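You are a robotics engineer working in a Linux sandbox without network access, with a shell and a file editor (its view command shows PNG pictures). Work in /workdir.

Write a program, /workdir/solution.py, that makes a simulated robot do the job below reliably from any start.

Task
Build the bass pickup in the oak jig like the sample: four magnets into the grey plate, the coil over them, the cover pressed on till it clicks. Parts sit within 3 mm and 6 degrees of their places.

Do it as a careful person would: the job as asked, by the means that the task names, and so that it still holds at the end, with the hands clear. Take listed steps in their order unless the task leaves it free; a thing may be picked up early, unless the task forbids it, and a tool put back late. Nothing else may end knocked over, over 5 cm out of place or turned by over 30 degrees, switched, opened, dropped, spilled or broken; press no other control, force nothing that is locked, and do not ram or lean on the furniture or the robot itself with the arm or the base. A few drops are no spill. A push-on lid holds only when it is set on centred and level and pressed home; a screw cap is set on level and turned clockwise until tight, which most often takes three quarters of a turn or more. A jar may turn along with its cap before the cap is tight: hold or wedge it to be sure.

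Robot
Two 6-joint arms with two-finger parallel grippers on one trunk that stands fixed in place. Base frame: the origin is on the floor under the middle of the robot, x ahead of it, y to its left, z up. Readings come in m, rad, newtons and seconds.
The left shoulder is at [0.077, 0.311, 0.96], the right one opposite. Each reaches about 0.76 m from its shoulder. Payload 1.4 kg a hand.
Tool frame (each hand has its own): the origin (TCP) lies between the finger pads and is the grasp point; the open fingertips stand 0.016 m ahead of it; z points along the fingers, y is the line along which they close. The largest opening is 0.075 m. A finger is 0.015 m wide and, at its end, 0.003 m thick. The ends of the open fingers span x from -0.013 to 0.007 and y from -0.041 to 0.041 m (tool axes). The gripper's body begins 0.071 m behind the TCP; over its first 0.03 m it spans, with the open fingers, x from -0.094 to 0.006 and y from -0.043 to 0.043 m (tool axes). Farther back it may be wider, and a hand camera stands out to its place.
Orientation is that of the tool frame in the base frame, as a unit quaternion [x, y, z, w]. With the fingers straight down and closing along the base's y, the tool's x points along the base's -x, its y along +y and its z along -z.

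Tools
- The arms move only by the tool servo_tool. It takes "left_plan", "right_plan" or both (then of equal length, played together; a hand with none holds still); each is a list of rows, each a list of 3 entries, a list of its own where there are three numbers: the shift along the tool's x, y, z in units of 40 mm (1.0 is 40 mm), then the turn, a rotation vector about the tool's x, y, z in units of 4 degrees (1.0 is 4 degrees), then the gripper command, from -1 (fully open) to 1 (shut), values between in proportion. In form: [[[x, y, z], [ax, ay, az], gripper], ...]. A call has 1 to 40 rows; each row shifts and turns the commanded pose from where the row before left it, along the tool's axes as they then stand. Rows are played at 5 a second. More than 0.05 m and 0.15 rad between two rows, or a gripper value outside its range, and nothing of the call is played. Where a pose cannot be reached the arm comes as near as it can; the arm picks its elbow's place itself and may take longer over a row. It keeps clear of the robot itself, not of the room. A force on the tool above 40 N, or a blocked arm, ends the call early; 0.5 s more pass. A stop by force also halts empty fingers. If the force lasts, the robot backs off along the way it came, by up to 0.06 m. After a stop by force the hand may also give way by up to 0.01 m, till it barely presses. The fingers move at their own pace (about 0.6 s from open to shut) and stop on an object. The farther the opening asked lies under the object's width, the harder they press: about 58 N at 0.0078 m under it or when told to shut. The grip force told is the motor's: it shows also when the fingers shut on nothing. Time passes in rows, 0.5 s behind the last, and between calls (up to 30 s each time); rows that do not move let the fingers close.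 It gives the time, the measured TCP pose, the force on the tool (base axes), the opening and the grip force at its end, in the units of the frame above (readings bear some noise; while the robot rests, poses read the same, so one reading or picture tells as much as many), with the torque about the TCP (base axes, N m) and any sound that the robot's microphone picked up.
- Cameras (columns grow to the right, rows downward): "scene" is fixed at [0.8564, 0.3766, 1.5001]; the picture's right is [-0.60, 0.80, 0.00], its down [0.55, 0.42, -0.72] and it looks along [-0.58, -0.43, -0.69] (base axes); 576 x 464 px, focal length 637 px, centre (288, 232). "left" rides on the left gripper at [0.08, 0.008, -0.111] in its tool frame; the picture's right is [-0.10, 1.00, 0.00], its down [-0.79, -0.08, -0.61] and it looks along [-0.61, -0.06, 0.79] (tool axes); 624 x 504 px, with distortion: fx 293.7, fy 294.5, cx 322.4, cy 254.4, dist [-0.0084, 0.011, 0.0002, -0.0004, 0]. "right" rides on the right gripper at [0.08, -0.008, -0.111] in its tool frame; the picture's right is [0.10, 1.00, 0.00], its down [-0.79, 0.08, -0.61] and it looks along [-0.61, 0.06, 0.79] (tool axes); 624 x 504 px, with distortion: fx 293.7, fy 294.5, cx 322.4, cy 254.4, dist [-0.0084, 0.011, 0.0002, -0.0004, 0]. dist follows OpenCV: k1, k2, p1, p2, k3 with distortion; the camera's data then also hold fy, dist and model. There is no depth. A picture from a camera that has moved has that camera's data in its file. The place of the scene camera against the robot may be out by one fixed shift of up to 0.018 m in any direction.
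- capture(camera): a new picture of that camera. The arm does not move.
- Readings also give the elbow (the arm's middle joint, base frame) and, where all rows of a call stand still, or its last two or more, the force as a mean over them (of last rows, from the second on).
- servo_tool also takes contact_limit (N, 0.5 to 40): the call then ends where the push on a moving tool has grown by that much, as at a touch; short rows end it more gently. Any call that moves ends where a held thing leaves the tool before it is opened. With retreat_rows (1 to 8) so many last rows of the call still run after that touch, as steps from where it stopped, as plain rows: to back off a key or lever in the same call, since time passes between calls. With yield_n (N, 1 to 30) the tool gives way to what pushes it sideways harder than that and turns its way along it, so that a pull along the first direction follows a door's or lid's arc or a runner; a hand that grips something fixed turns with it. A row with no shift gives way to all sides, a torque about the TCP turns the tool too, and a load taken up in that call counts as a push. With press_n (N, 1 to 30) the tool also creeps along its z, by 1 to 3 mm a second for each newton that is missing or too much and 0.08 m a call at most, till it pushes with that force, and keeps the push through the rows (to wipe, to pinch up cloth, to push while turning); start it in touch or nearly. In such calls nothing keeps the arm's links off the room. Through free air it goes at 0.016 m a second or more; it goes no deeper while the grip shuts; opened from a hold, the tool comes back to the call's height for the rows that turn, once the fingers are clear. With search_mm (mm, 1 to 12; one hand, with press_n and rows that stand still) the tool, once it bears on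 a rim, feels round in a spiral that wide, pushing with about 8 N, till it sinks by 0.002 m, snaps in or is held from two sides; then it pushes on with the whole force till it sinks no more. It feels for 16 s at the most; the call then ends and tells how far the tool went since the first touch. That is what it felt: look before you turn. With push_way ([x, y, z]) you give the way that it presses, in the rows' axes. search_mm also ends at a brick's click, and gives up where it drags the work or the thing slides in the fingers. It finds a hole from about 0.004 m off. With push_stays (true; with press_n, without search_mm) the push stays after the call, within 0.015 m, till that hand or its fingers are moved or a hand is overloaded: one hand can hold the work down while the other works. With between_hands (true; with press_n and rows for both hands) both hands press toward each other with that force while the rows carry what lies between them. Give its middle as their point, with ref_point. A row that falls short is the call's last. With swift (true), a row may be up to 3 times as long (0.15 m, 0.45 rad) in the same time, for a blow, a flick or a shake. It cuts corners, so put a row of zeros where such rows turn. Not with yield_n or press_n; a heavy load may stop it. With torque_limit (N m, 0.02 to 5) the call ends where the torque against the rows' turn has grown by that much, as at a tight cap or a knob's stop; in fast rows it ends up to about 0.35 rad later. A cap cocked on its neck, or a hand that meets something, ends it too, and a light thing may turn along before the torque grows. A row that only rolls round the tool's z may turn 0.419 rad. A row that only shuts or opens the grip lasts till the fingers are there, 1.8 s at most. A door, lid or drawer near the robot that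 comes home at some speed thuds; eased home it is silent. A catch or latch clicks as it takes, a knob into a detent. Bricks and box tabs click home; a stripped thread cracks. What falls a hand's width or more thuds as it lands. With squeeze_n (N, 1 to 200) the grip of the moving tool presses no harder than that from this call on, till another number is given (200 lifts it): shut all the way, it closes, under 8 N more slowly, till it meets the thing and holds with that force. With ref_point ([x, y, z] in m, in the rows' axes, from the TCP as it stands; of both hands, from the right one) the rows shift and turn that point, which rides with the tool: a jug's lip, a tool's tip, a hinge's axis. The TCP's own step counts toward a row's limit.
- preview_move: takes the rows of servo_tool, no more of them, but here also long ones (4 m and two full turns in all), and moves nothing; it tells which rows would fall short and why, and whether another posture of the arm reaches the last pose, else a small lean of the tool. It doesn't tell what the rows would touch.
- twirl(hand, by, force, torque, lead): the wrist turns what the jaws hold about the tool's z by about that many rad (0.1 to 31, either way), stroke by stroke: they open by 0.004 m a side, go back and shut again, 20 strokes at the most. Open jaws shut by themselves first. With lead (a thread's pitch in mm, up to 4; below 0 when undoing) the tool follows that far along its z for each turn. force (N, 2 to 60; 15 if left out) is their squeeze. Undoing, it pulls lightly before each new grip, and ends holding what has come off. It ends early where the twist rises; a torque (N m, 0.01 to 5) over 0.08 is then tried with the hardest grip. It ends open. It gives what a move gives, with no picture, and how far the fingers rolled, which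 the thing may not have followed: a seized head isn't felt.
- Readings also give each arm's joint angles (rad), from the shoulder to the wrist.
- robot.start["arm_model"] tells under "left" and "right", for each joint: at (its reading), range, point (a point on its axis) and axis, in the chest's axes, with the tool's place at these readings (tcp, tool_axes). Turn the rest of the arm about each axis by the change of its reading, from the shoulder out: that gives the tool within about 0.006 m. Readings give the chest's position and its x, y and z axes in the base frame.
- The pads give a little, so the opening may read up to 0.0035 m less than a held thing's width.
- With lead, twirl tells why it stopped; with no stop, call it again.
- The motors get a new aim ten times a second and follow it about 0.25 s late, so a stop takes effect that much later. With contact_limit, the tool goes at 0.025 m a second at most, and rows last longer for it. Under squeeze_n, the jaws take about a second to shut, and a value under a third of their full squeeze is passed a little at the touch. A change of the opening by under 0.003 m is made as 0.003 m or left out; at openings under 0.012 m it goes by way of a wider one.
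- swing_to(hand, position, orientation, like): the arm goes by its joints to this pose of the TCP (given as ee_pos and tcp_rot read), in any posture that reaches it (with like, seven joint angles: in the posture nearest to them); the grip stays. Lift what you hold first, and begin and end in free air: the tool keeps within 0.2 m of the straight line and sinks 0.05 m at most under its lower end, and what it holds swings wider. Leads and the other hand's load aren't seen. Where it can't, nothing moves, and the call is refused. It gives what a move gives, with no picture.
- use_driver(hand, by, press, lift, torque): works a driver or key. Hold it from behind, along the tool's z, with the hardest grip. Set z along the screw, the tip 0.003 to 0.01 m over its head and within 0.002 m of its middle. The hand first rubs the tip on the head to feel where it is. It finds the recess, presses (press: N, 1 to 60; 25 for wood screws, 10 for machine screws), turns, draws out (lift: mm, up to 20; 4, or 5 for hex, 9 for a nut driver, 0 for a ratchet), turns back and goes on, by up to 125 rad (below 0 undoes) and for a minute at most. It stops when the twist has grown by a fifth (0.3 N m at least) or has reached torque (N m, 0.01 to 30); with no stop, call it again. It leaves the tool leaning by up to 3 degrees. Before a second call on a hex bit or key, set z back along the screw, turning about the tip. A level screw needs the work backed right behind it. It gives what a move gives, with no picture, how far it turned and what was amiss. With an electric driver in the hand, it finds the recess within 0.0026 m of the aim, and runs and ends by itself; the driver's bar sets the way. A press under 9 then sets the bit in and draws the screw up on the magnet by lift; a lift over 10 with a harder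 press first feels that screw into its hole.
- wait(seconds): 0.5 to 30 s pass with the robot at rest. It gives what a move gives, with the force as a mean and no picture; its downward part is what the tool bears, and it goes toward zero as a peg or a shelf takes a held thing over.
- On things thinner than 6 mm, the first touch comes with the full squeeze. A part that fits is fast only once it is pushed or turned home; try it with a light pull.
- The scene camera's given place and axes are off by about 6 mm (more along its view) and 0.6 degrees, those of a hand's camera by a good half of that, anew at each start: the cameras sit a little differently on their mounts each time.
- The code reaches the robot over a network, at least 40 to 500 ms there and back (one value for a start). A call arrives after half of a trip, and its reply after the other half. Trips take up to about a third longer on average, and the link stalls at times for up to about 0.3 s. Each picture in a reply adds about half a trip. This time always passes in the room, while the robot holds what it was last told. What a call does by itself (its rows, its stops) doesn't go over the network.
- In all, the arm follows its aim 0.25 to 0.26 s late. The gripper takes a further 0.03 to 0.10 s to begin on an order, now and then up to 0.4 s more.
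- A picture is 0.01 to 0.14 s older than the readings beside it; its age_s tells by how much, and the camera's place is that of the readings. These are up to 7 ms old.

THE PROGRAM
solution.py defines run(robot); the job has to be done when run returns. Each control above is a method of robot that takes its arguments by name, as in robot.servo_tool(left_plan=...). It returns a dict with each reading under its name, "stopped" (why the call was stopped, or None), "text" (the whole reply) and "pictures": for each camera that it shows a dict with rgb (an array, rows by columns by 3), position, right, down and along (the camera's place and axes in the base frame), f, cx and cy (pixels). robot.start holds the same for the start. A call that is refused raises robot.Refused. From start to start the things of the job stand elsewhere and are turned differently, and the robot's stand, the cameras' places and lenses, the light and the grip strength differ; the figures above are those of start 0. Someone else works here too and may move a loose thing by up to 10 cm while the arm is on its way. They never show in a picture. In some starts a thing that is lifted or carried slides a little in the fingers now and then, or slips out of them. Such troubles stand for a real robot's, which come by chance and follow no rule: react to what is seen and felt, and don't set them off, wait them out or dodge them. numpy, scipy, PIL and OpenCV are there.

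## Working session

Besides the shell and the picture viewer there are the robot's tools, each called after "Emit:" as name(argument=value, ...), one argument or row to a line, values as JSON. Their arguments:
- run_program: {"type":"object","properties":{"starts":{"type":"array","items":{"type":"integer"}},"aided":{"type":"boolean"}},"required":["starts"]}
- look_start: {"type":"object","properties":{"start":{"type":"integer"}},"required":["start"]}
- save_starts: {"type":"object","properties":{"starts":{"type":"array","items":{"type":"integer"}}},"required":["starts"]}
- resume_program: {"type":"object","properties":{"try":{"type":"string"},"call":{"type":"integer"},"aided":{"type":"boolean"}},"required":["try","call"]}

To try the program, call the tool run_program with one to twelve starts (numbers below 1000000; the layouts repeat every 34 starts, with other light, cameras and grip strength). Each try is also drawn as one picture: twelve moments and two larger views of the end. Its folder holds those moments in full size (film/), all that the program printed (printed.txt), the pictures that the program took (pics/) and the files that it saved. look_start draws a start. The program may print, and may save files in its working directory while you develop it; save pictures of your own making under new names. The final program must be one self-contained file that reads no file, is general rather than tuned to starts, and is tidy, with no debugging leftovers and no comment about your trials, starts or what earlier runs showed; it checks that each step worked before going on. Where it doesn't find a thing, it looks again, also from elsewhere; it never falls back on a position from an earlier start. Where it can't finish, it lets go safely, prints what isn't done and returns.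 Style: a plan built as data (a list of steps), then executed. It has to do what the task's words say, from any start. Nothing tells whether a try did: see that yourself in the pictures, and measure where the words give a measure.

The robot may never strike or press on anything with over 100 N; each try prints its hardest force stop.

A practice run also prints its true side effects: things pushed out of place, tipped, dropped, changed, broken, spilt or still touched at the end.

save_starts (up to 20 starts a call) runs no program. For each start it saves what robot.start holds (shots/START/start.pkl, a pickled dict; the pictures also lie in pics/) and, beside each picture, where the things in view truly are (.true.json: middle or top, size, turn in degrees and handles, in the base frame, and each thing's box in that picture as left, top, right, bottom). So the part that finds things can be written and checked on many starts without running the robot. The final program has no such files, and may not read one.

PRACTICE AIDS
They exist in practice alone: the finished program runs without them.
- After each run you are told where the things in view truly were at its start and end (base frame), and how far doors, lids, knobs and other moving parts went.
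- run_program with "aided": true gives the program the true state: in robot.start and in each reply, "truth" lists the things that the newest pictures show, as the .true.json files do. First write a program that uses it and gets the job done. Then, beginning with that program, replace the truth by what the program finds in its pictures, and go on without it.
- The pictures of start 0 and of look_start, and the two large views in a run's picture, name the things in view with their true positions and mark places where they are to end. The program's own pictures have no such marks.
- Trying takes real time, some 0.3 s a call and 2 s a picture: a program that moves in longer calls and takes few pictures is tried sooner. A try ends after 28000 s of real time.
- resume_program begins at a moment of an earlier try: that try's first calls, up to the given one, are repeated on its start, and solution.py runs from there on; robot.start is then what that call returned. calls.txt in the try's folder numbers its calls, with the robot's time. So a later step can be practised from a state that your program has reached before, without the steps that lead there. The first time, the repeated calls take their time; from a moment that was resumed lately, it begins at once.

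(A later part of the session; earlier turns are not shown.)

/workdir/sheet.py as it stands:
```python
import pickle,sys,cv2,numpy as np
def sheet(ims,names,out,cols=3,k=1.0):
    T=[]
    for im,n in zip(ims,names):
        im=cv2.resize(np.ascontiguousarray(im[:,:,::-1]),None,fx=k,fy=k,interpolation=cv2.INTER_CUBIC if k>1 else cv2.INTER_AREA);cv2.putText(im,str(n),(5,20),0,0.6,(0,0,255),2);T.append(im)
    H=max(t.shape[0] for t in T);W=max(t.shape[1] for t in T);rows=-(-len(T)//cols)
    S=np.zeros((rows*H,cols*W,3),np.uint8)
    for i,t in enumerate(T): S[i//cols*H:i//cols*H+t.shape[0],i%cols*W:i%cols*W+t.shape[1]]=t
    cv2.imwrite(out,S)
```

```bash
cd /workdir; cat src/f_job.py; cat devtail.py
```

```text
# ---------------------------------------------------------------- the job

class Job:
    """The two arms at work, and what they know of the bench."""

    def __init__(self, robot):
        self.robot = robot
        self.arms = [Arm(robot, hand) for hand in HANDS]
        self.world, self.bench = World(), Bench()
        self.jig = self.sample = None
        self.loose = []         # parts that still lie about
        self.fitted = {}        # parts in the jig, by their seats
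        self.working = None     # the arm that is over the bench
        self.order = None       # the holes in the order in which they are filled

    @property
    def things(self):
        return [thing for thing in (self.jig, self.sample, *self.loose, *self.fitted.values()) if thing]

    # ------------------------------------------------------------ getting about

    def travel(self, arm, goal, grip=None):
        """Goes to these joint angles in an arch that is high enough for all that is in the way."""
        points = hand_surface(max(arm.opening, grip or 0))
        if arm.load:
            points = np.vstack([points, apply(arm.load.seat, arm.load.shape.shell)])
        share = (1 - np.cos(np.linspace(0, np.pi, 25)))[:, None] / 2
        arch = np.sqrt(np.sin(np.pi * share)) * [0, -1, 0, 0, 0, 0]
        paths = np.array([arm.joints + (goal - arm.joints) * share + height * arch for height in np.arange(0, 0.6, 0.05)])
        paths = np.clip(paths, arm.chain.low + 0.01, arm.chain.high - 0.01)
        tools = arm.calibration.tool(paths)
        gaps = self.bench.gaps(tools, points, self.things).min(-1)
        run = np.r_[0, np.cumsum(np.linalg.norm(np.diff(apply(tools[0], points), axis=0), axis=-1).max(-1))]
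        wanted = np.minimum(25 * MM, np.minimum(gaps[0, 0] + 0.3 * run, gaps[0, -1] + 0.3 * (run[-1] - run)))
        path = paths[np.argmax(np.minimum((gaps - wanted).min(-1), -1 * MM))]
        path = path[[4, 8, 12, 16, 20, 24]] if run[-1] > 40 * MM else path[[12, 24]]
        way = np.clip((path[-1] - path[-2]) / 0.01, -1, 1)
        path[-1] = np.clip(path[-1] + np.abs(way) * arm.leads(way), arm.chain.low + 0.01, arm.chain.high - 0.01)
        arm.play(path, grip, rest=2)

    def park(self, arm):
        side = np.sign(arm.chain.points[0, 1])
        self.travel(arm, arm.chain.solve(level((0.22, 0.47 * side, 1.0)) @ pointing_down()))
        arm.swing(arm.aim)

    def call_in(self, arm):
        """Makes way for this arm."""
        if self.working not in (None, arm):
            self.park(self.working)
        self.working = arm

    def go_look(self, arm, point, distance, yaw=None):
        """Points a hand camera at a spot, as steeply as the arm allows; yaw is a wish for the hand."""
        yaws, leans = (grid.ravel() * DEG for grid in np.meshgrid(np.arange(-150, 151, 10), np.arange(-40, 41, 10)))
        cameras = level((0, 0, 0), yaws) @ pointing_down(leans) @ arm.calibration.mount
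        rays = cameras[:, :3, :3] @ np.array([0, -0.33, 0.944])
        cameras[:, :3, 3] = point - distance * rays
        tools = cameras @ inverse(arm.calibration.mount)
        joints = arm.calibration.joints(tools)
        gaps = self.bench.gaps(tools, hand_surface(arm.opening), self.things).min(-1)
        cost = np.arccos(-rays[:, 2]) + (0 if yaw is None else 0.5 * np.abs(yaws - yaw))
        cost[(arm.chain.room(joints) < 0.08) | (gaps < 20 * MM)] = np.inf
        if np.isfinite(cost.min()):
            self.call_in(arm)
            self.travel(arm, joints[cost.argmin()])
            return self.observe(arm)
        return None

    # ------------------------------------------------------------ seeing

    def mask(self, arm, view, thing=None):
        """What the hand, its load and nearer things hide of a thing."""
        camera = view.camera
        solids = [apply(inverse(view.calibration.mount) @ arm.load.seat, arm.load.shape.shell)] if arm and arm.load else []
        for other in self.things if thing else ():
            nearer = np.linalg.norm((other.pose - camera)[:3, 3]) < np.linalg.norm((thing.pose - camera)[:3, 3])
            shell = apply(inverse(camera) @ other.pose, other.shape.shell)
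            if (other.top > thing.top + 2 * MM or nearer and other.top >= thing.top) and shell[:, 2].min() > 0.02:
                solids.append(shell)
        return view.picture.hidden(solids)

    def spot(self, view, thing, mask, reach, least=0.6):
        """Looks for a thing near its known place: None if that is out of view, else its sighting or False."""
        picture, shape = view.picture, thing.shape
        frame = inverse(view.camera) @ thing.pose
        _, _, facing, visible = picture.outline(shape, frame, mask)
        distance = np.linalg.norm(frame[:3, 3])
        if (visible.sum() < (0.2 if shape is JIG else least) * facing.sum() or distance > 0.45
                or view.camera[2, 3] - thing.top < 0.2 * distance or frame[2, 3] < 0.5 * distance):
            return None
        if reach:
            yaws = [0] if shape.round else np.arange(-6, 7, 3) * DEG
            matches = [match for match in picture.search(shape, frame, (reach, reach), yaws, mask) if match[0] > 0.4]
            if not matches:
                return False
            frame = max(matches, key=lambda match: match[0] - 0.2 * np.linalg.norm((match[1] - frame)[:3, 3]) / reach)[1]
        turn = 0.003 if shape.round else 0.015
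        sighting = picture.fit(shape, frame, np.array([turn] * 3 + [2 * MM] * 3), mask)
        return sighting if sighting.found > (0.8 if shape in (COVER, SAMPLE) else 0.5 if shape is MAGNET else 0.65) else False

    def observe(self, arm, loose=1.0, target=None):
        """Takes a picture and measures all known things in it."""
        view = arm.look(loose)
        for thing in self.things:
            steady = thing is self.jig and sum(v.calibration is view.calibration and thing in v.sightings for v in self.world.views) > 2
            reach = 0 if steady else 25 * MM if thing is self.jig else 14 * MM if thing is target else 7 * MM
            if thing is self.jig or view.sightings or self.jig and thing is not self.sample:
                sighting = self.spot(view, thing, self.mask(arm, view, thing), reach)
                if sighting:
                    self.world.accept(view, thing, sighting)
        arm.stray = view.stray
        if view.sightings and not arm.load:
            self.bench.carve(view, view.picture.hidden([]))
        return view

    def find_jig(self, views):
        """Searches the whole bench for the jig, then calibrates both arms on it."""
        centre = level((0.5, 0, PLATE))
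        for view in views:
            picture, mask = view.picture, view.picture.hidden([])
            for _, frame, scale in picture.search(JIG, inverse(view.camera) @ centre, (0.22, 0.33), np.arange(0, 180, 5) * DEG,
                                                  mask, (0.94, 1, 1.06), 1.6 * MM)[:3]:
                frame[:3, 3] /= scale
                sighting = picture.fit(JIG, frame, np.array([0.05] * 3 + [5 * MM] * 3), mask, 5)
                if sighting.seen > 0.8 and sighting.found > 0.82:
                    self.jig = Thing(JIG, level((*(view.camera @ sighting.pose)[:2, 3], PLATE), yaw_of(view.camera @ sighting.pose) % np.pi))
                    return self.world.accept(view, self.jig, sighting)
        return False

    def anchor(self, view):
        """Measures the jig in a view whose pose is still rough."""
        picture, mask = view.picture, view.picture.hidden([])
        for score, frame, scale in picture.search(JIG, inverse(view.camera) @ self.jig.pose, (45 * MM, 45 * MM), np.arange(-9, 10, 3) * DEG,
                                                  mask, (0.88, 0.92, 0.96, 1, 1.04, 1.08, 1.12))[:1]:
            frame[:3, 3] /= scale
            sighting = picture.fit(JIG, frame, np.array([0.05] * 3 + [5 * MM] * 3), mask, 5)
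            if sighting.seen > 0.7 and sighting.found > 0.8:
                self.world.accept(view, self.jig, sighting)

    def candidates(self, views, shape, top):
        """All places where the views agree on a thing of this shape, best first."""
        region = level((self.jig.place[1] - 0.06, self.jig.place[2] + 0.03, top))
        yaws = [0] if shape.round else np.arange(0, 180, 4) * DEG
        found = []
        for view in views:
            for score, frame, _ in view.picture.search(shape, inverse(view.camera) @ region, (0.22, 0.35), yaws, view.picture.hidden([]))[:12]:
                if score > 0.5 and np.linalg.norm(frame[:3, 3]) < 0.45:
                    found.append((score, Thing(shape, view.camera @ frame)))
        rated = []
        for _, thing in sorted(found, key=lambda entry: -entry[0]):
            if any(np.linalg.norm(thing.place[1:] - other.place[1:]) < 7 * MM for _, other, _ in rated):
                continue
            if any(self.bench.gap(other, thing.pose[None, :3, 3] * [1, 1, 0])[0] < 3 * MM for other in self.things):
                continue
            sightings = {view: self.spot(view, thing, self.mask(None, view, thing), 5 * MM, 0.9) for view in views}
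            votes = [sighting.found if sighting else 0 for sighting in sightings.values() if sighting is not None]
            if shape is MAGNET and not any(view.picture.bright_disc(sighting.pose) for view, sighting in sightings.items() if sighting):
                votes = []
            rated.append((sum(votes) / (len(votes) + 1), thing, sightings))
        return sorted(rated, key=lambda entry: -entry[0])

    def take_in(self, views, wanted):
        """Finds the loose parts anew in these views."""
        self.loose = []
        for shape, count in ([] if self.sample else [(SAMPLE, 1)]) + wanted:
            rated = self.candidates(views, shape, TABLE + shape.size[2]) if count else []
            say(shape.name, [(round(r, 2), (t.place * [57.3, 1000, 1000]).round()) for r, t, _ in rated[:count + 3]])  # DEV
            for rating, thing, sightings in rated[:count]:
                if rating > 0.4:
                    for view, sighting in sightings.items():
                        if sighting:
                            self.world.accept(view, thing, sighting)
                    if shape is SAMPLE:
                        self.sample = thing
                    else:
                        self.loose.append(thing)
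        for view in views:
            self.bench.carve(view, view.picture.hidden([]))
        self.bench.map(self.things)
        return len(self.loose) == sum(count for _, count in wanted)

    def survey(self):
        """Calibrates the arms and finds the jig and all parts."""
        for arm in self.arms:
            arm.find_fingers(Picture(self.robot.start["pictures"][arm.hand]))
            arm.grip = 20 * MM
            self.park(arm)
        views = []
        for arm in self.arms:
            side = np.sign(arm.chain.points[0, 1])
            own = [self.go_look(arm, np.array([x, y * side, PLATE]), 0.29, yaw * side * DEG)
                   for x, y, yaw in ((0.43, 0.28, -90), (0.41, 0.2, 0), (0.43, 0.12, 90), (0.43, 0.0, 70))]
            own = [view for view in own if view]
            for view in own:
                arm.find_fingers(view.picture)
            if not self.jig and not self.find_jig(own):
                raise Trouble("the jig is nowhere to be seen")
            for distance, yaw in ((0.25, 90), (0.22, -40)):
                own.append(self.go_look(arm, self.jig.pose[:3, 3], distance, yaw * side * DEG))
            for view in own[::-1]:
                if view and self.jig not in view.sightings:
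                    self.anchor(view)
            views += [view for view in own if view]
        if not self.take_in(views, [(COIL, 1), (COVER, 1), (MAGNET, 4)]):
            raise Trouble("not all parts are to be seen")

    # ------------------------------------------------------------ handling

    def seat(self, shape, hole=None):
        """Where a part belongs."""
        if shape is MAGNET:
            return self.jig.pose @ pose((HOLES[hole], 0, shape.size[2] - HOLE_DEPTH))
        tops = np.array([self.fitted[index].place[1:] for index in range(4)])
        along = HOLES @ tops
        return level((*tops.mean(0), PLATE + shape.size[2]), np.arctan2(along[1], along[0]))

    def transfers(self, thing, source, goal, tilts=(0,), others=None):
        """All ways to take a part from one frame to another, best first."""
        others = [other for other in self.things if other is not thing] if others is None else others
        leans = HANDLING[thing.shape].leans
        grasps = grasp(thing.shape, leans)
        liking = (0.3 if thing.shape.round else 1.0) * ((leans - 15 * DEG) / (50 * DEG)) ** 2
        ways = []
        for arm in self.arms:
            takes = postures(arm, self.bench, others, thing.shape, source, grasps)
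            puts = postures(arm, self.bench, others, thing.shape, goal, grasps, tilts)
            ways += [Transfer(0.7 * take.cost + put.cost + extra + 0.2 * (arm is not self.working), arm, hold, take, put)
                     for hold, take, put, extra in zip(grasps, takes, puts, liking)]
        return sorted(ways, key=lambda way: way.cost)

    def free_spots(self, thing):
        """Places on the near half of the bench with room for a part, the roomiest first."""
        spots = np.array(list(itertools.product(np.arange(0.33, 0.5, 0.02), np.arange(-0.16, 0.17, 0.02), [TABLE])))
        space = np.min([self.bench.gap(other, spots) for other in self.things if other is not thing], 0)
        space = np.minimum(space - thing.shape.size[0] / 2, 50 * MM) - 0.05 * np.linalg.norm(spots[:, :2] - [0.4, 0], axis=1)
        chosen = []
        for spot in spots[np.argsort(-space)][:np.sum(space > 0)]:
            if len(chosen) < 4 and all(np.linalg.norm(spot - other) > 50 * MM for other in chosen):
                chosen.append(spot)
        yaws = [0] if thing.shape.round else np.arange(0, 180, 30) * DEG
        return [level(spot + [0, 0, thing.shape.size[2]], yaw) for spot in chosen for yaw in yaws]

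    def aim_at(self, arm, target, point, accuracy, tries, watch=None):
        """Repeats a descent onto target() till the given point of the tool arrives within the accuracy."""
        for attempt in range(tries):
            arm.descend(target())
            view = self.observe(arm, target=watch)
            if watch and watch not in view.sightings:
                raise Trouble(f"the {watch.shape.name} is no longer where it was")
            if arm.load:
                self.check_load(arm, view)
            miss = apply(arm.tool, point) - apply(target(), point)
            say('  aim', (miss.mean(0) * 1000).round(2), np.abs(miss[:, :2]).max().round(5) * 1000, arm.leads(arm.way) * 1000)  # DEV
            close = np.linalg.norm(miss[:, :2], axis=1).max() < accuracy and abs(miss[:, 2].mean()) < 2 * MM
            arm.learn(target(), 0.3 if close else 0.6 if attempt == 0 else 0.45)
            if close:
                return True
        return False

    def measure_load(self, arm, view):
        """How the part in the fingers shows in a view."""
        load = arm.load
        if arm.opening < load.shape.size[1] - 4 * MM:
            arm.load = None
            raise Trouble(f"the {load.shape.name} has slipped out of the fingers")
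        doubt = [0.003, 0.003, 0.003, 1 * MM, 0.3 * MM, 1 * MM] if load.shape.round else [0.005, 0.03, 0.005, 2 * MM, 0.5 * MM, 2 * MM]
        return view.picture.fit(load.shape, load.seen, np.array(doubt), view.picture.hidden([]), either=load.shape is COVER)

    def check_load(self, arm, view):
        sighting = self.measure_load(arm, view)
        say('  load', round(sighting.seen, 2), round(sighting.found, 2), as_six(inverse(arm.load.seen) @ sighting.pose) * 1000, arm.opening)  # DEV

    def pick(self, thing, way):
        arm, shape = way.arm, thing.shape
        self.call_in(arm)
        tips = np.array([[0, 0, 11 * MM]])
        above = shape.size[2] - HANDLING[shape].tips + 5 * MM

        def target(height=0.0):
            return raised(thing.pose @ way.take.turn @ way.grasp, height)

        self.travel(arm, arm.along(target(above + 15 * MM)), way.take.opening)
        if thing not in self.observe(arm, target=thing).sightings:
            raise Trouble(f"the {shape.name} is no longer where it was")
        margin = (way.take.opening - shape.size[1]) / 2
        self.aim_at(arm, lambda: target(above), tips, 0.6 * margin, 4, thing)
        self.aim_at(arm, target, tips, 2.2 * MM, 3, thing)
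        arm.relax()
        arm.play(grip=0, rest=5)
        self.loose.remove(thing)
        slip = as_six(way.grasp @ inverse(arm.tool) @ thing.pose @ way.take.turn)
        say('  seat', slip * 1000)  # DEV
        seat = inverse(way.grasp) @ motion(slip * [0, 1, 0, 1, 0, 1])     # the pads centre and square the part
        arm.load = Load(shape, seat, inverse(arm.calibration.mount) @ seat)
        view = self.observe(arm)
        self.check_load(arm, view)  # DEV
        arm.load.seen = self.measure_load(arm, view).pose
        arm.rise(35 * MM)
        self.check_load(arm, self.observe(arm))

    def release(self, arm, opening):
        arm.relax()
        arm.play(grip=opening, rest=4)
        arm.load = None
        arm.rise(30 * MM)

    def set_down(self, way, frame):
        """Stands the part that the hand holds on the bench."""
        arm, shape = way.arm, way.arm.load.shape

        def target(height=0.0):
            return raised(frame @ way.put.turn @ inverse(arm.load.seat), height)

        self.travel(arm, arm.along(target(28 * MM)))
        self.aim_at(arm, lambda: target(6 * MM), arm.load.seat[None, :3, 3], 4 * MM, 2)
        arm.descend(target(1 * MM), 5 * MM)
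        thing = Thing(shape, level((*(arm.tool @ arm.load.seat)[:2, 3], frame[2, 3]), yaw_of(arm.tool @ arm.load.seat)))
        self.release(arm, way.put.opening)
        self.loose.append(thing)
        if thing not in self.observe(arm, target=thing).sightings:
            raise Trouble(f"the {shape.name} does not stand where it was put down")
        return thing

    def insert(self, way, hole):
        """Lowers the part that the hand holds into its seat, and lets go."""
        arm, shape = way.arm, way.arm.load.shape
        handling = HANDLING[shape]
        reach = np.array([[-1, 0, 0], [1, 0, 0]]) * (0 if shape.round else HOLES[-1]) - [0, 0, shape.size[2]]
        foot = pose((0, 0, -shape.size[2]))

        def target(height):
            return raised(self.seat(shape, hole) @ foot @ way.put.turn @ inverse(arm.load.seat @ foot), height)

        def over_seat():
            return (arm.tool @ arm.load.seat @ foot)[2, 3] - (self.seat(shape, hole) @ foot)[2, 3]

        hover = handling.entry + 4 * MM
        self.travel(arm, arm.along(target(max(hover, 18 * MM) + 12 * MM)))
        self.check_load(arm, self.observe(arm))
        for attempt in range(5):
            self.aim_at(arm, lambda: target(hover), apply(arm.load.seat, reach), handling.accuracy, 3)
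            arm.descend(target(handling.entry - 1.5 * MM), 7 * MM)
            self.check_load(arm, self.observe(arm, 3))
            say('  over seat', over_seat() * 1000, (apply(arm.tool @ arm.load.seat, reach) - apply(self.seat(shape, hole), reach)).mean(0) * 1000)  # DEV
            if over_seat() < handling.entry - 2.5 * MM:
                break
            arm.relax()
            arm.rise(10 * MM)
        else:
            raise Trouble(f"the {shape.name} does not go in")
        if over_seat() > 1.5 * MM:
            depths = np.linspace(0, over_seat() + 2 * MM, int(over_seat() / (3 * MM)) + 3)
            path = arm.along(raised(arm.tool, -depths))
            arm.play(arm.aim + path - path[0], rest=2)
            self.check_load(arm, self.observe(arm, 3))
            say('  over seat finally', over_seat() * 1000)  # DEV
        self.release(arm, way.put.opening)

    def fit(self, shape, hole=None):
        """Brings a part of this shape into its seat, by way of a better place to take it from if need be."""
        seat, tilts = self.seat(shape, hole), HANDLING[shape].tilts
        choices = [(self.transfers(thing, thing.pose, seat, tilts)[0], thing) for thing in self.loose if thing.shape is shape]
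        way, thing = min(choices, key=lambda choice: choice[0].cost)
        say('direct', [round(c[0].cost, 2) for c in choices])  # DEV
        if way.cost > 3.5:
            relays = [(self.transfers(thing, thing.pose, spot)[0], self.transfers(thing, spot, seat, tilts)[0], spot)
                      for spot in self.free_spots(thing)]
            first, second, spot = min(relays, key=lambda relay: relay[0].cost + relay[1].cost)
            say('relay', first.cost, second.cost, spot[:3, 3])  # DEV
            if first.cost + second.cost + 1.5 < way.cost:
                self.pick(thing, first)
                thing = self.set_down(first, spot)
                way = self.transfers(thing, thing.pose, self.seat(shape, hole), tilts)[0]
        if not np.isfinite(way.cost):
            raise Trouble(f"neither arm can bring the {shape.name} to the jig")
        say('FIT', shape.name, hole, way.arm.hand, 'cost %.2f %.2f %.2f' % (way.cost, way.take.cost, way.put.cost), 'lean', np.arcsin(way.grasp[2, 0]) / DEG, 'yaws', yaw_of(thing.pose @ way.take.turn) / DEG, yaw_of(seat @ way.put.turn) / DEG, 'tilt', way.put.turn[2, 1] / DEG, way.take.opening, way.put.opening)  # DEV
        self.pick(thing, way)
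        self.insert(way, hole)
        self.last_way = way
        key = hole if shape is MAGNET else shape.name
        self.fitted[key] = Thing(shape, self.seat(shape, hole))
        view = self.observe(way.arm, target=self.fitted[key])
        for k, t in self.fitted.items(): say('  fitted', k, t in view.sightings, (inverse(self.jig.pose) @ t.pose)[:3, 3] * 1000, (t.place[0] - self.jig.place[0]) / DEG)  # DEV

    def fit_magnet(self, number):
        if self.order is None:
            hardness = []
            for hole, neighbour in ((3, 2), (0, 1)):
                others = [self.jig, self.sample, Thing(MAGNET, self.seat(MAGNET, neighbour))]
                grasps = grasp(MAGNET, HANDLING[MAGNET].leans)
                hardness.append(min(way.cost for arm in self.arms for way in postures(
                    arm, self.bench, [other for other in others if other], MAGNET, self.seat(MAGNET, hole), grasps)))
            self.order = (0, 1, 2, 3) if hardness[0] < hardness[1] else (3, 2, 1, 0)
            say('order', hardness)  # DEV
        self.fit(MAGNET, self.order[number])

    def press_cover(self):
        """Presses on both sides of the row of magnets, harder and harder, till the cover clicks."""
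        way, cover = self.last_way, self.fitted["cover"]
        arm = way.arm
        self.call_in(arm)
        target = cover.pose @ way.put.turn @ way.grasp
        corners = np.array([[-6, 0, 16], [6, 0, 16]]) * MM
        heights = apply(target, corners)[:, 2]
        tip = corners.mean(0) + np.clip((heights[0] - heights[1]) / (4 * MM), -1, 1) * np.array([6 * MM, 0, 0])
        target[:3, 3] += cover.pose[:3, 3] - apply(target, tip[None])[0]
        self.travel(arm, arm.along(raised(target, 25 * MM)), 15 * MM)
        self.aim_at(arm, lambda: raised(target, 9 * MM), tip[None], 1.5 * MM, 3)
        arm.descend(raised(target, 2 * MM), 6 * MM)
        for force in (10, 16, 20, 24, 28, 32, 35):
            arm.press(tip, force)
            say('  press', force, arm.reply.get(arm.hand + '_mean force'), (inverse(cover.pose) @ arm.tool @ np.r_[tip, 1])[:3] * 1000)  # DEV
            if "snap" in arm.heard:
                break
        arm.play([arm.joints], pace=0.4, rest=1)
        arm.rise(30 * MM)
        self.observe(arm)
        if "snap" not in arm.heard:
            raise Trouble("the cover does not click")


def run(robot):
    job = Job(robot)
    job.survey()
    for number in range(4):
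        job.fit_magnet(number)
    job.fit(COIL)
    job.fit(COVER)
    job.press_cover()
    job.park(job.working)

# ======== DEV ONLY
import pickle, traceback
np.set_printoptions(precision=2, suppress=True, linewidth=220)
def say(*a):
    with open('say.txt', 'a') as f: print(*a, file=f)
class Tap:
    def __init__(s, robot): s._r = robot; s.start = robot.start; s.Refused = robot.Refused; s.log = []; s.known = set(); s.first = set()
    def __getattr__(s, name):
        def call(**kw):
            try: r = getattr(s._r, name)(**kw)
            except s.Refused as e:
                s.log.append((name, kw, 'Refused: %s' % e)); say('   REFUSED', name, e); raise
            s.log.append((name, kw, r))
            if name != 'capture':
                h = kw.get('hand') or ('left' if 'left_plan' in kw else 'right')
                extra = [k + ': ' + str(v) for k, v in r.items() if k not in ('text', 'truth', 'pictures', 'stopped', 'time') and not k.startswith(('left_', 'right_', 'chest')) and 'allow a turn' not in k]
                say('   #%d t=%.1f %s %s' % (len(s.log), r.get('time', -1), name[:5], h[0]), len(kw.get(h + '_plan', [])), {k: (np.round(v, 2).tolist()) for k, v in kw.items() if k not in ('left_plan', 'right_plan', 'hand', 'position', 'orientation', 'like')} or '',
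                    r.get(h + '_ee_pos'), 'F', r.get(h + '_force'), 'op', r.get(h + '_opening'), r.get(h + '_gripper_force'), r.get('stopped') or '', *extra)
            else: say('   #%d capture %s' % (len(s.log), kw['camera']))
            now = {'%s %s y%d t%d' % (t['name'].split()[-1], [round(c * 1000) for c in t['centre']], t['yaw'], t['tilt']) for t in r.get('truth', []) if t['name'] in ('rod magnet', 'copper coil', 'black pickup cover', 'grey bobbin plate')}
            if name == 'capture' and now - s.known: say('     TRUE', *sorted(now - s.known)); s.known = {k for k in s.known if k in now or len(s.log) < 25} | now | s.first; s.first |= now if len(s.log) < 25 else set()
            return r
        return call
_accept = World.accept
def accept(self, view, thing, sighting, *a):
    c = self.cost; pre = as_six(inverse(sighting.pose) @ inverse(view.camera) @ thing.pose) * 1000
    ok = _accept(self, view, thing, sighting, *a)
    say('      ', thing.shape.name, 'seen %.2f found %.2f' % (sighting.seen, sighting.found), 'ok' if ok else 'REJECTED', 'dc %.1f' % (self.cost - c), pre.round(1), (thing.place * [57.3, 1000, 1000]).round(1))
    return ok
World.accept = accept
_run = run
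def run(robot):
    tap = Tap(robot)
    try: _run(tap)
    except Exception: say(traceback.format_exc()); print(traceback.format_exc()[-90:])
    finally: pickle.dump((robot.start, tap.log), open('log.pkl', 'wb'))
```

```bash
cd /workdir; cat rep.py replay.py shots.py ed.py; ls runs | tail -20; ls runs/022_start139; for s in 136 137 139 141 146 154 156 165; do echo == $s; tail -n 3 runs/022_start$s/say.txt | cut -c1-200; wc -l runs/022_start$s/say.txt; done
```

```text
import pickle,os,glob,numpy as np
class End(BaseException): pass
def namespace():
    os.makedirs('/workdir/rp',exist_ok=True);os.chdir('/workdir/rp')
    if os.path.exists('say.txt'): os.remove('say.txt')
    G={'__name__':'sol'};exec(compile(open('/workdir/solution.py').read(),'/workdir/solution.py','exec'),G)
    return G
def fake(run,limit=10**9):
    st,L=pickle.load(open(f'/workdir/runs/{run}/log.pkl','rb'))
    class Fake:
        class Refused(Exception): pass
        start=st;i=0;log=L
        def __getattr__(s,name):
            def call(**kw):
                if s.i>=min(len(L),limit): raise End('log ends')
                n,k,r=L[s.i];s.i+=1
                if n!=name: raise End(f'diverged at {s.i}: {n} vs {name}')
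                if isinstance(r,str): raise s.Refused(r)
                return r
            return call
    return Fake()
def true_parts(run):
    from truth import truth
    T=truth(int(run.split('start')[1])%34)
    return lambda name: np.array([t['centre'][:2] for t in T if t['name']==name])
import sys,pickle,os,time,runpy
run=sys.argv[1];st,L=pickle.load(open(f'/workdir/runs/{run}/log.pkl','rb'))
class End(BaseException): pass
class Fake:
    class Refused(Exception): pass
    start=st;i=0
    def __getattr__(s,name):
        def call(**kw):
            if s.i>=len(L) or (len(sys.argv)>2 and s.i>=int(sys.argv[2])): raise End('log ends')
            n,k,r=L[s.i];s.i+=1
            if n!=name: raise End(f'diverged at {s.i}: {n} vs {name}')
            if isinstance(r,str): raise s.Refused(r)
            return r
        return call
os.makedirs('/workdir/rp',exist_ok=True);os.chdir('/workdir/rp')
if os.path.exists('say.txt'): os.remove('say.txt')
G={'__name__':'sol'};exec(compile(open('/workdir/solution.py').read(),'/workdir/solution.py','exec'),G)
JOBS=[]
_i=G['Job'].__init__
def init(s,r): _i(s,r);JOBS.append(s)
G['Job'].__init__=init
t=time.time()
try: G['_run'](G['Tap'](Fake()))
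except End as e: print(e)
except G['Trouble'] as e: print('Trouble',e)
print('cpu',round(time.time()-t,1));job=JOBS[0]
if len(sys.argv)>3: globals().update({k:v for k,v in G.items() if not k.startswith('__')});exec(open('/workdir/'+sys.argv[3]).read())
import pickle,sys
from sheet import sheet
# usage: shots.py run out cols k crop(l,t,r,b) calls...
st,L=pickle.load(open(f'runs/{sys.argv[1]}/log.pkl','rb'))
l,t,r,b=map(int,sys.argv[5].split(','));idx=[int(x) for x in sys.argv[6:]] or [i+1 for i,x in enumerate(L) if x[0]=='capture']
sheet([list(L[i-1][2]['pictures'].values())[0]['rgb'][t:b,l:r] for i in idx],idx,'view/'+sys.argv[2]+'.png',int(sys.argv[3]),float(sys.argv[4]))
def edit(p,*pairs):
    p='/workdir/src/'+p;s=open(p).read()
    for a,b in pairs:
        assert a in s,a
        s=s.replace(a,b)
    open(p,'w').write(s)
016_start107
016_start108
016_start109
016_start110
016_start111
016_start112
016_start113
017_start113
018_start113
019_start113
020_start113
021_start113
022_start136
022_start137
022_start139
022_start141
022_start146
022_start154
022_start156
022_start165
calls.txt
film
film.png
log.pkl
pics
printed.txt
say.txt
solution.py
== 136
    raise Trouble(f"the {self.hand} arm was stopped on its way")
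<run_path>.Trouble: the right arm was stopped on its way

686 runs/022_start136/say.txt
== 137
       magnet seen 1.00 found 1.00 ok dc 6.9 [ 0.  -0.  -0.  -0.7  0.1 -0.1] [  88.8  490.2 -189.4]
   #255 t=413.4 servo r 18  [0.2208, -0.4671, 1.0017] F [4.0, -0.3, -0.3] op 0.0152 0.0 
   #256 t=414.2 swing r 0  [0.2202, -0.4683, 1.0013] F [2.1, -0.2, 1.4] op 0.0152 0.1 
705 runs/022_start137/say.txt
== 139
    raise Trouble(f"the {watch.shape.name} is no longer where it was")
<run_path>.Trouble: the magnet is no longer where it was

284 runs/022_start139/say.txt
== 141
    raise Trouble(f"the {shape.name} is no longer where it was")
<run_path>.Trouble: the magnet is no longer where it was

417 runs/022_start141/say.txt
== 146
    raise Trouble(f"the {shape.name} does not stand where it was put down")
<run_path>.Trouble: the magnet does not stand where it was put down

448 runs/022_start146/say.txt
== 154
    raise Trouble("not all parts are to be seen")
<run_path>.Trouble: not all parts are to be seen

64 runs/022_start154/say.txt
== 156
    raise Trouble(f"neither arm can bring the {shape.name} to the jig")
<run_path>.Trouble: neither arm can bring the coil to the jig

403 runs/022_start156/say.txt
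== 165
       magnet seen 1.00 found 0.71 ok dc 3.2 [ 0.2  0.1  0.   0.8 -0.1 -0.3] [ 88.6 490.3  66.9]
   #234 t=386.4 servo r 26  [0.2234, -0.4691, 1.0013] F [3.7, -1.7, 1.8] op 0.015 0.1 
   #235 t=387.3 swing r 0  [0.2215, -0.4695, 1.0014] F [3.4, -1.4, 1.3] op 0.015 0.0 
614 runs/022_start165/say.txt
```

```bash
cd /workdir; grep -v "^   #\|^       " runs/022_start139/say.txt | cut -c1-260 | head -70; echo; tail -n 32 runs/022_start139/say.txt | cut -c1-220 | head -16
```

```text
     TRUE coil [566, 171, 806] y83 t0 cover [442, -44, 808] y-172 t0 magnet [372, 97, 810] y40 t0 magnet [409, -2, 810] y165 t0 magnet [419, 130, 810] y-180 t0 magnet [443, -241, 810] y-58 t0 plate [535, -50, 817] y-90 t0
sample [(np.float64(0.66), array([  88.,  554., -208.])), (0.0, array([  88.,  552., -224.])), (0.0, array([  88.,  554., -186.])), (0.0, array([  84.,  554., -169.]))]
coil [(np.float64(0.66), array([ 80., 583., 164.])), (np.float64(0.66), array([ 80., 580., 156.])), (np.float64(0.33), array([ 80., 583., 177.])), (0.0, array([ 84., 567., 181.]))]
cover [(np.float64(0.71), array([  8., 455., -49.])), (0.0, array([  8., 474., -47.])), (0.0, array([  8., 435., -52.])), (0.0, array([  8., 493., -44.]))]
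magnet [(np.float64(0.85), array([  0., 422.,  -5.])), (np.float64(0.83), array([  0., 386.,  95.])), (np.float64(0.75), array([   0.,  453., -245.])), (np.float64(0.67), array([  0., 433., 127.])), (0.0, array([  0., 337.,  54.])), (0.0, array([  0., 341., -4
order [np.float64(1.0192957096550608), np.float64(0.8191877212438873)]
direct [np.float64(0.98), np.float64(0.98), np.float64(1.1), np.float64(0.98)]
FIT magnet 3 left cost 0.98 -0.12 0.76 lean -35.0 yaws 2.444561438585736e-05 -30.727534628823978 tilt 0.0 0.0235 0.0235
  aim [-0.28  1.67 -0.28] 1.6700000000000002 [  3.2  14.4   9.6 -10.4   8.    4.8]
  aim [-0.45  0.99 -1.3 ] 0.99 [  3.81  14.65   9.25 -11.76   7.88   4.27]
  seat [-3.25 -5.51 -1.33 -0.31 -1.88  1.46]
     TRUE magnet [409, -1, 811] y165 t0
  load 0.25 1.0 [-0.01  0.15  0.    0.18 -0.03  0.38] 0.0079
     TRUE magnet [409, 0, 842] y165 t0
  load 0.25 1.0 [-0.02  0.13 -0.    0.04 -0.03  0.03] 0.0079
     TRUE magnet [536, -22, 858] y134 t0
  load 0.25 1.0 [-0.02  0.14  0.    0.03 -0.03 -0.01] 0.0079
     TRUE magnet [538, -20, 836] y134 t0
  load 0.25 1.0 [-0.02  0.15  0.    0.03 -0.02 -0.  ] 0.0079
  aim [1.94 2.41 0.97] 2.4099999999999997 [  4.42  13.85   9.65 -13.07   9.05   5.01]
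     TRUE magnet [537, -22, 837] y134 t0
  load 0.25 1.0 [-0.02  0.14  0.    0.03 -0.03 -0.  ] 0.0079
  aim [1.23 0.16 1.46] 1.23 [  7.05  13.95  11.6  -14.72   7.71   6.11]
     TRUE magnet [535, -22, 835] y134 t0
  load 0.25 1.0 [-0.01  0.14  0.    0.03 -0.03 -0.01] 0.0079
  aim [-0.44 -0.37  0.34] 0.44 [  7.    14.98  11.33 -13.2    6.     7.53]
     TRUE magnet [536, -23, 826] y134 t0
  load 0.25 1.0 [-0.02  0.12  0.    0.04 -0.03  0.03] 0.0079
  over seat 0.16182156099553424 [ 0.45 -0.7   0.16]
  fitted 3 True [27.32 -1.06 16.  ] 0.004160829212536715
direct [np.float64(1.21), np.float64(1.21), np.float64(1.21)]
FIT magnet 2 right cost 1.21 -0.12 0.80 lean -35.0 yaws 9.999950434980182 79.25331123459618 tilt 0.0 0.0235 0.0235
  aim [ 1.11 -2.64 -0.02] 2.64 [  3.2  14.4   9.6 -10.4   8.    4.8]
  aim [ 0.85 -2.41 -0.65] 2.4099999999999997 [ 4.73 16.5   5.67 -7.73  8.47  5.67]
  aim [ 1.36  0.94 -0.05] 1.36 [ 6.75 16.96  3.63 -8.59  7.14  4.89]
  seat [ 0.98  0.62  1.09 -2.19  0.26 -0.02]
     TRUE magnet [372, 98, 811] y40 t1
  load 0.29 1.0 [-0.02  0.11  0.    0.3   0.01  0.74] 0.0079
     TRUE magnet [371, 96, 842] y40 t1
  load 0.29 1.0 [-0.    0.24  0.    0.03  0.02 -0.11] 0.0079
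     TRUE magnet [534, -42, 858] y109 t1
  load 0.25 0.83 [-0.01 -0.33 -0.    0.1  -0.04  0.52] 0.0079
     TRUE magnet [537, -41, 836] y109 t1
  load 0.29 0.0 [-0. -0.  0.  0.  0.  0.] 0.0079
  aim [ 1.28 -0.05  0.06] 1.28 [ 6.87 15.19  6.61 -9.61  6.61  5.54]
     TRUE magnet [536, -42, 836] y109 t1
  load 0.29 0.0 [-0. -0.  0.  0.  0.  0.] 0.0079
  aim [ 0.3  -0.69 -0.5 ] 0.69 [  7.31  11.5   13.71 -13.09   6.35   6.41]
     TRUE magnet [535, -40, 826] y109 t0 magnet [536, -22, 826] y135 t0
  load 0.29 1.0 [ 0.04  0.1  -0.   -0.    0.02 -0.07] 0.0079
  over seat -0.016792029967960254 [-0.08  0.14 -0.02]
  fitted 3 True [27.89 -0.05 16.  ] 0.016702719990749466
  fitted 2 True [10.98  0.29 16.  ] -0.010392612140466894
direct [np.float64(1.13), np.float64(1.13)]
FIT magnet 1 right cost 1.13 -0.12 0.85 lean -40.00000000000001 yaws 2.3603376852477132e-05 89.24077531372825 tilt 0.0 0.0235 0.0235
  aim [-2.13 -0.41 -2.96] 2.13 [  7.16  11.98  12.47 -11.99   4.7    6.27]
  aim [-0.44 -0.71  0.31] 0.71 [ 7.82 11.4   3.56 -2.07  6.2   6.53]
Traceback (most recent call last):
  File "solution.py", line 1288, in run
    try: _run(tap)
  File "solution.py", line 1249, in run
    job.fit_magnet(number)
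    ~~~~~~~~~~~~~~^^^^^^^^
  File "solution.py", line 1218, in fit_magnet
    self.fit(MAGNET, self.order[number])
    ~~~~~~~~^^^^^^^^^^^^^^^^^^^^^^^^^^^^
  File "solution.py", line 1200, in fit
    self.pick(thing, way)
    ~~~~~~~~~^^^^^^^^^^^^
  File "solution.py", line 1110, in pick

   #94 t=183.2 servo r 7  [0.4368, -0.2407, 0.8328] F [-0.3, -0.6, 2.8] op 0.023 0.0 
   #95 capture right
       magnet seen 1.00 found 0.88 ok dc 11.3 [ 0.1 -0.1  0.  -5.2  0.5 -0.5] [   0.   453.3 -244.4]
  aim [-2.13 -0.41 -2.96] 2.13 [  7.16  11.98  12.47 -11.99   4.7    6.27]
   #96 t=185.0 servo r 3  [0.441, -0.2417, 0.8577] F [0.1, 0.1, -3.4] op 0.023 0.1 
   #97 t=187.2 servo r 7  [0.4386, -0.2407, 0.8365] F [0.7, -0.2, 2.0] op 0.023 0.1 
   #98 capture right
       magnet seen 1.00 found 0.67 ok dc 4.5 [ 0.3 -0.1  0.  -0.6 -0.3 -0.7] [   0.   453.4 -244.4]
  aim [-0.44 -0.71  0.31] 0.71 [ 7.82 11.4   3.56 -2.07  6.2   6.53]
   #99 t=188.7 servo r 2  [0.4391, -0.243, 0.8412] F [0.3, 0.8, -5.5] op 0.023 0.0 
   #100 t=190.9 servo r 7  [0.4373, -0.2404, 0.8192] F [1.2, -0.7, 3.0] op 0.023 0.2 
   #101 capture right
Traceback (most recent call last):
  File "solution.py", line 1288, in run
    try: _run(tap)
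         ~~~~^^^^^
```

```bash
cd /workdir; python3 shots.py 022_start139 a 3 2 170,150,470,380 92 95 98 101; grep -n "capture" runs/022_start141/say.txt | tail -4; tail -n 30 runs/022_start141/say.txt | head -14 | cut -c1-220; grep "^magnet\|^FIT" runs/022_start141/say.txt | cut -c1-330; grep TRUE runs/022_start141/say.txt | head -3
```

```text
369:   #141 capture right
378:   #144 capture right
388:   #148 capture right
398:   #150 capture right
   #148 capture right
       jig seen 0.66 found 0.99 ok dc 16.5 [-50.5  -2.   -2.1   0.5   0.4   2. ] [  88.4  530.1 -161.2]
       coil seen 1.00 found 1.00 ok dc 1.6 [-2.  -0.9 -1.5  0.4 -0.  -0.2] [  61.8  399.1 -151.4]
       magnet seen 1.00 found 0.67 ok dc 8.9 [ 0.1 -0.1 -0.  -0.7 -0.3  0. ] [  88.5  531.2 -132.8]
       magnet seen 1.00 found 0.88 ok dc 0.4 [ 0.1 -0.  -0.  -1.6 -0.4 -0.4] [  88.3  530.  -150.3]
  fitted 3 True [28.38 -0.34 16.  ] 0.10792450705799951
  fitted 2 True [10.84  0.4  16.  ] -0.0034314298464607797
direct [np.float64(1.01), np.float64(0.93)]
FIT magnet 1 right cost 0.93 -0.07 0.74 lean -29.999999999999996 yaws 1.669355443513249e-05 88.34440014045428 tilt 0.0 0.0235 0.0235
   #149 t=309.3 servo r 19  [0.5432, -0.3124, 0.8618] F [3.1, 1.1, 1.3] op 0.0239 0.1 
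   #150 capture right
       jig seen 0.54 found 0.97 ok dc 3.7 [-3.5  0.3  1.6  0.7  0.1  1.1] [  88.3  530.  -161.3]
       magnet seen 1.00 found 1.00 REJECTED dc -0.0 [ 0.1  0.3  0.  -5.  -1.9 -1. ] [   0.   536.3 -323.2]
Traceback (most recent call last):
magnet [(np.float64(0.84), array([  0., 418., -73.])), (np.float64(0.83), array([ -0., 578.,  -0.])), (np.float64(0.81), array([  0., 370., -35.])), (np.float64(0.75), array([   0.,  535., -321.])), (np.float64(0.67), array([   0.,  537., -283.])), (np.float64(0.67), array([   0.,  537., -303.])), (np.float64(0.67), array([   0.
FIT magnet 3 right cost 0.80 -0.12 0.68 lean 19.999999999999996 yaws -59.9999915814012 128.4678368235209 tilt 0.0 0.0235 0.0235
FIT magnet 2 right cost 0.69 -0.11 0.74 lean 0.0 yaws -59.99998220398317 -81.5348497131525 tilt 0.0 0.0235 0.0235
FIT magnet 1 right cost 0.93 -0.07 0.74 lean -29.999999999999996 yaws 1.669355443513249e-05 88.34440014045428 tilt 0.0 0.0235 0.0235
     TRUE coil [404, -144, 806] y63 t0 cover [521, -45, 808] y-163 t0 magnet [372, -30, 810] y150 t0 magnet [421, -66, 810] y115 t0 magnet [466, -205, 810] y-117 t0 magnet [581, 8, 810] y66 t0 plate [535, -150, 817] y-90 t0
     TRUE magnet [373, -30, 811] y150 t0
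     TRUE magnet [372, -30, 843] y150 t0
```

View /workdir/view/a.png

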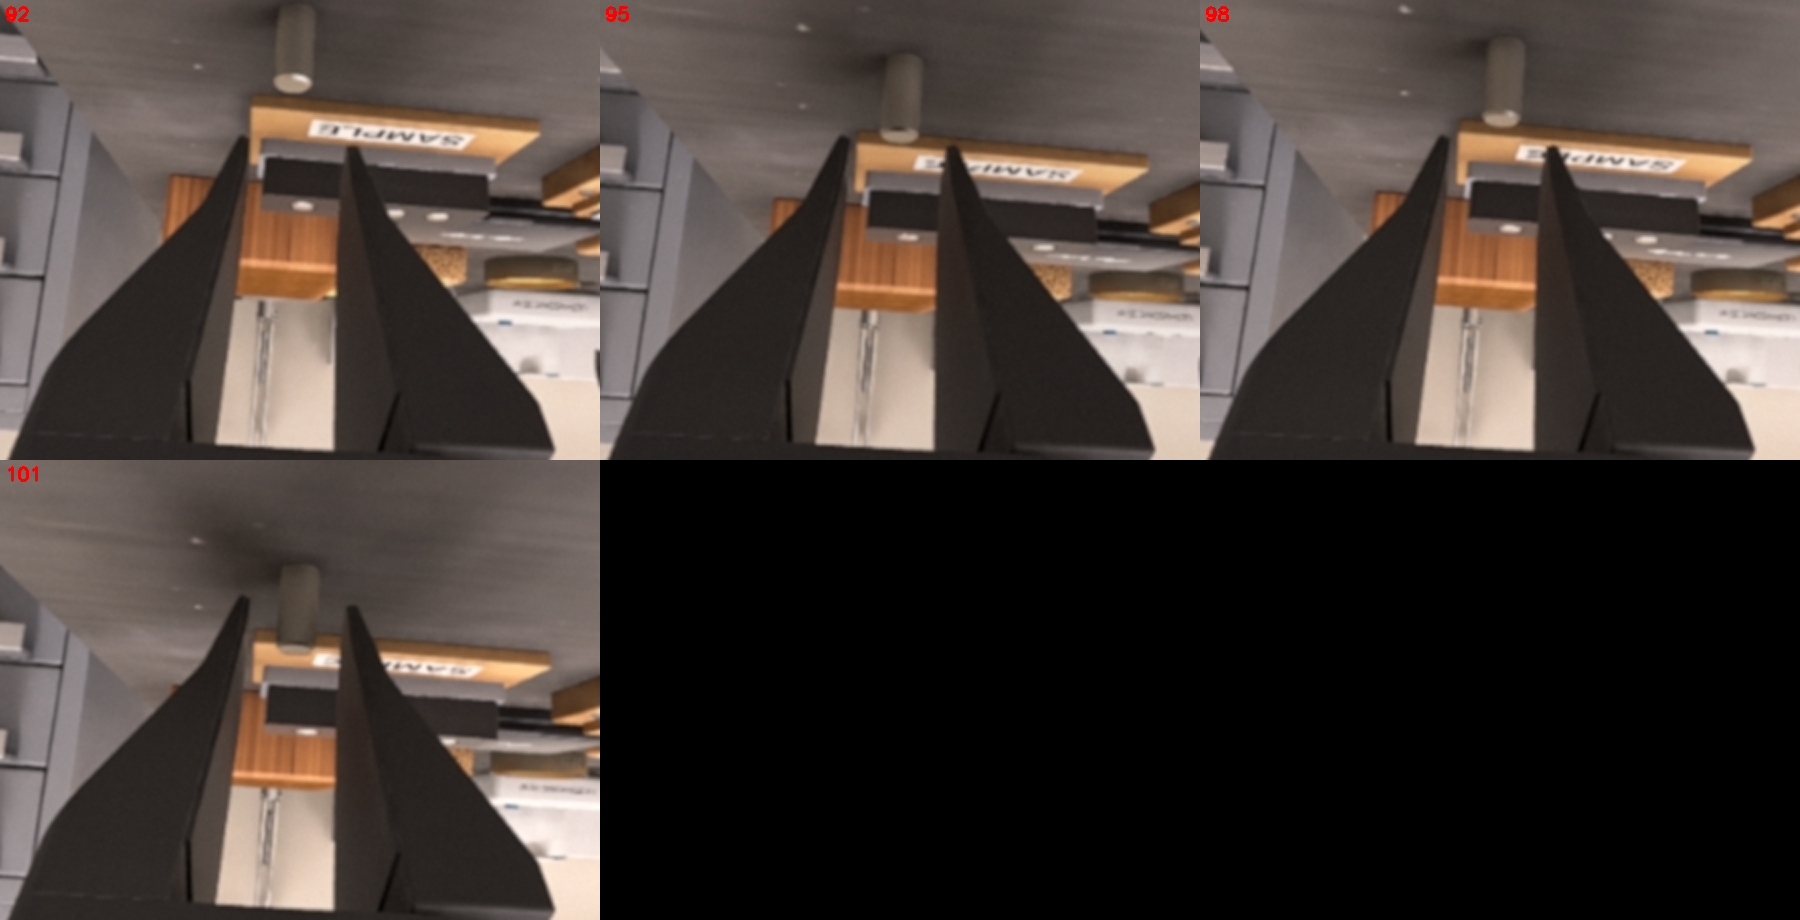

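```bash
cd /workdir; for s in 141 154; do echo == $s; grep "^sample\|^coil\|^cover\|^magnet" runs/022_start$s/say.txt | sed 's/np.float64//g; s/array//g' | cut -c1-300;  grep TRUE runs/022_start$s/say.txt | head -1; done; python3 shots.py 022_start141 a 4 0.75 0,0,624,380 $(grep capture runs/022_start141/say.txt | head -12 | sed 's/ *#\([0-9]*\).*/\1/'); python3 shots.py 022_start154 b 4 0.75 0,0,624,380
```

```text
== 141
sample [((0.33), ([  88.,  537., -310.])), (0.0, ([  88.,  538., -290.])), (0.0, ([  88.,  537., -328.])), (0.0, ([  88.,  538., -271.]))]
coil [((0.71), ([  64.,  403., -150.])), (0.0, ([  64.,  408., -138.])), (0.0, ([  64.,  397., -162.])), (0.0, ([  68.,  417., -162.]))]
cover [((0.79), ([ 16., 518., -54.])), (0.0, ([ 16., 500., -59.])), (0.0, ([ 16., 537., -49.])), (0.0, ([ 80., 524., -80.]))]
magnet [((0.84), ([  0., 418., -73.])), ((0.83), ([ -0., 578.,  -0.])), ((0.81), ([  0., 370., -35.])), ((0.75), ([   0.,  535., -321.])), ((0.67), ([   0.,  537., -283.])), ((0.67), ([   0.,  537., -303.])), ((0.67), ([   0.,  459., -214.]))]
     TRUE coil [404, -144, 806] y63 t0 cover [521, -45, 808] y-163 t0 magnet [372, -30, 810] y150 t0 magnet [421, -66, 810] y115 t0 magnet [466, -205, 810] y-117 t0 magnet [581, 8, 810] y66 t0 plate [535, -150, 817] y-90 t0
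== 154
sample [((0.5), ([  92.,  599., -242.])), (0.0, ([  92.,  599., -260.])), (0.0, ([  96.,  598., -223.])), (0.0, ([  96.,  603., -280.]))]
coil [(0.0, ([100., 467., 188.])), (0.0, ([100., 462., 200.])), (0.0, ([ 96., 469., 176.]))]
cover [((0.33), ([ 128.,  497., -261.])), (0.0, ([ 124.,  486., -245.])), (0.0, ([ 124.,  507., -276.])), (0.0, ([100., 466., 188.]))]
magnet [((0.83), ([  0., 497., -90.])), ((0.82), ([ -0., 496., -49.])), ((0.81), ([  0., 452., -46.])), ((0.75), ([  0., 500., 115.])), (0.0, ([  0., 365.,  -4.])), (0.0, ([ -0., 370.,  14.])), (0.0, ([  0., 335.,  48.]))]
     TRUE coil [472, 182, 806] y-83 t0 cover [491, -266, 808] y125 t0 magnet [450, -54, 810] y-29 t0 magnet [494, -99, 810] y129 t0 magnet [495, -54, 810] y174 t0 magnet [504, 106, 810] y-156 t0 plate [585, -100, 817] y-90 t0
```

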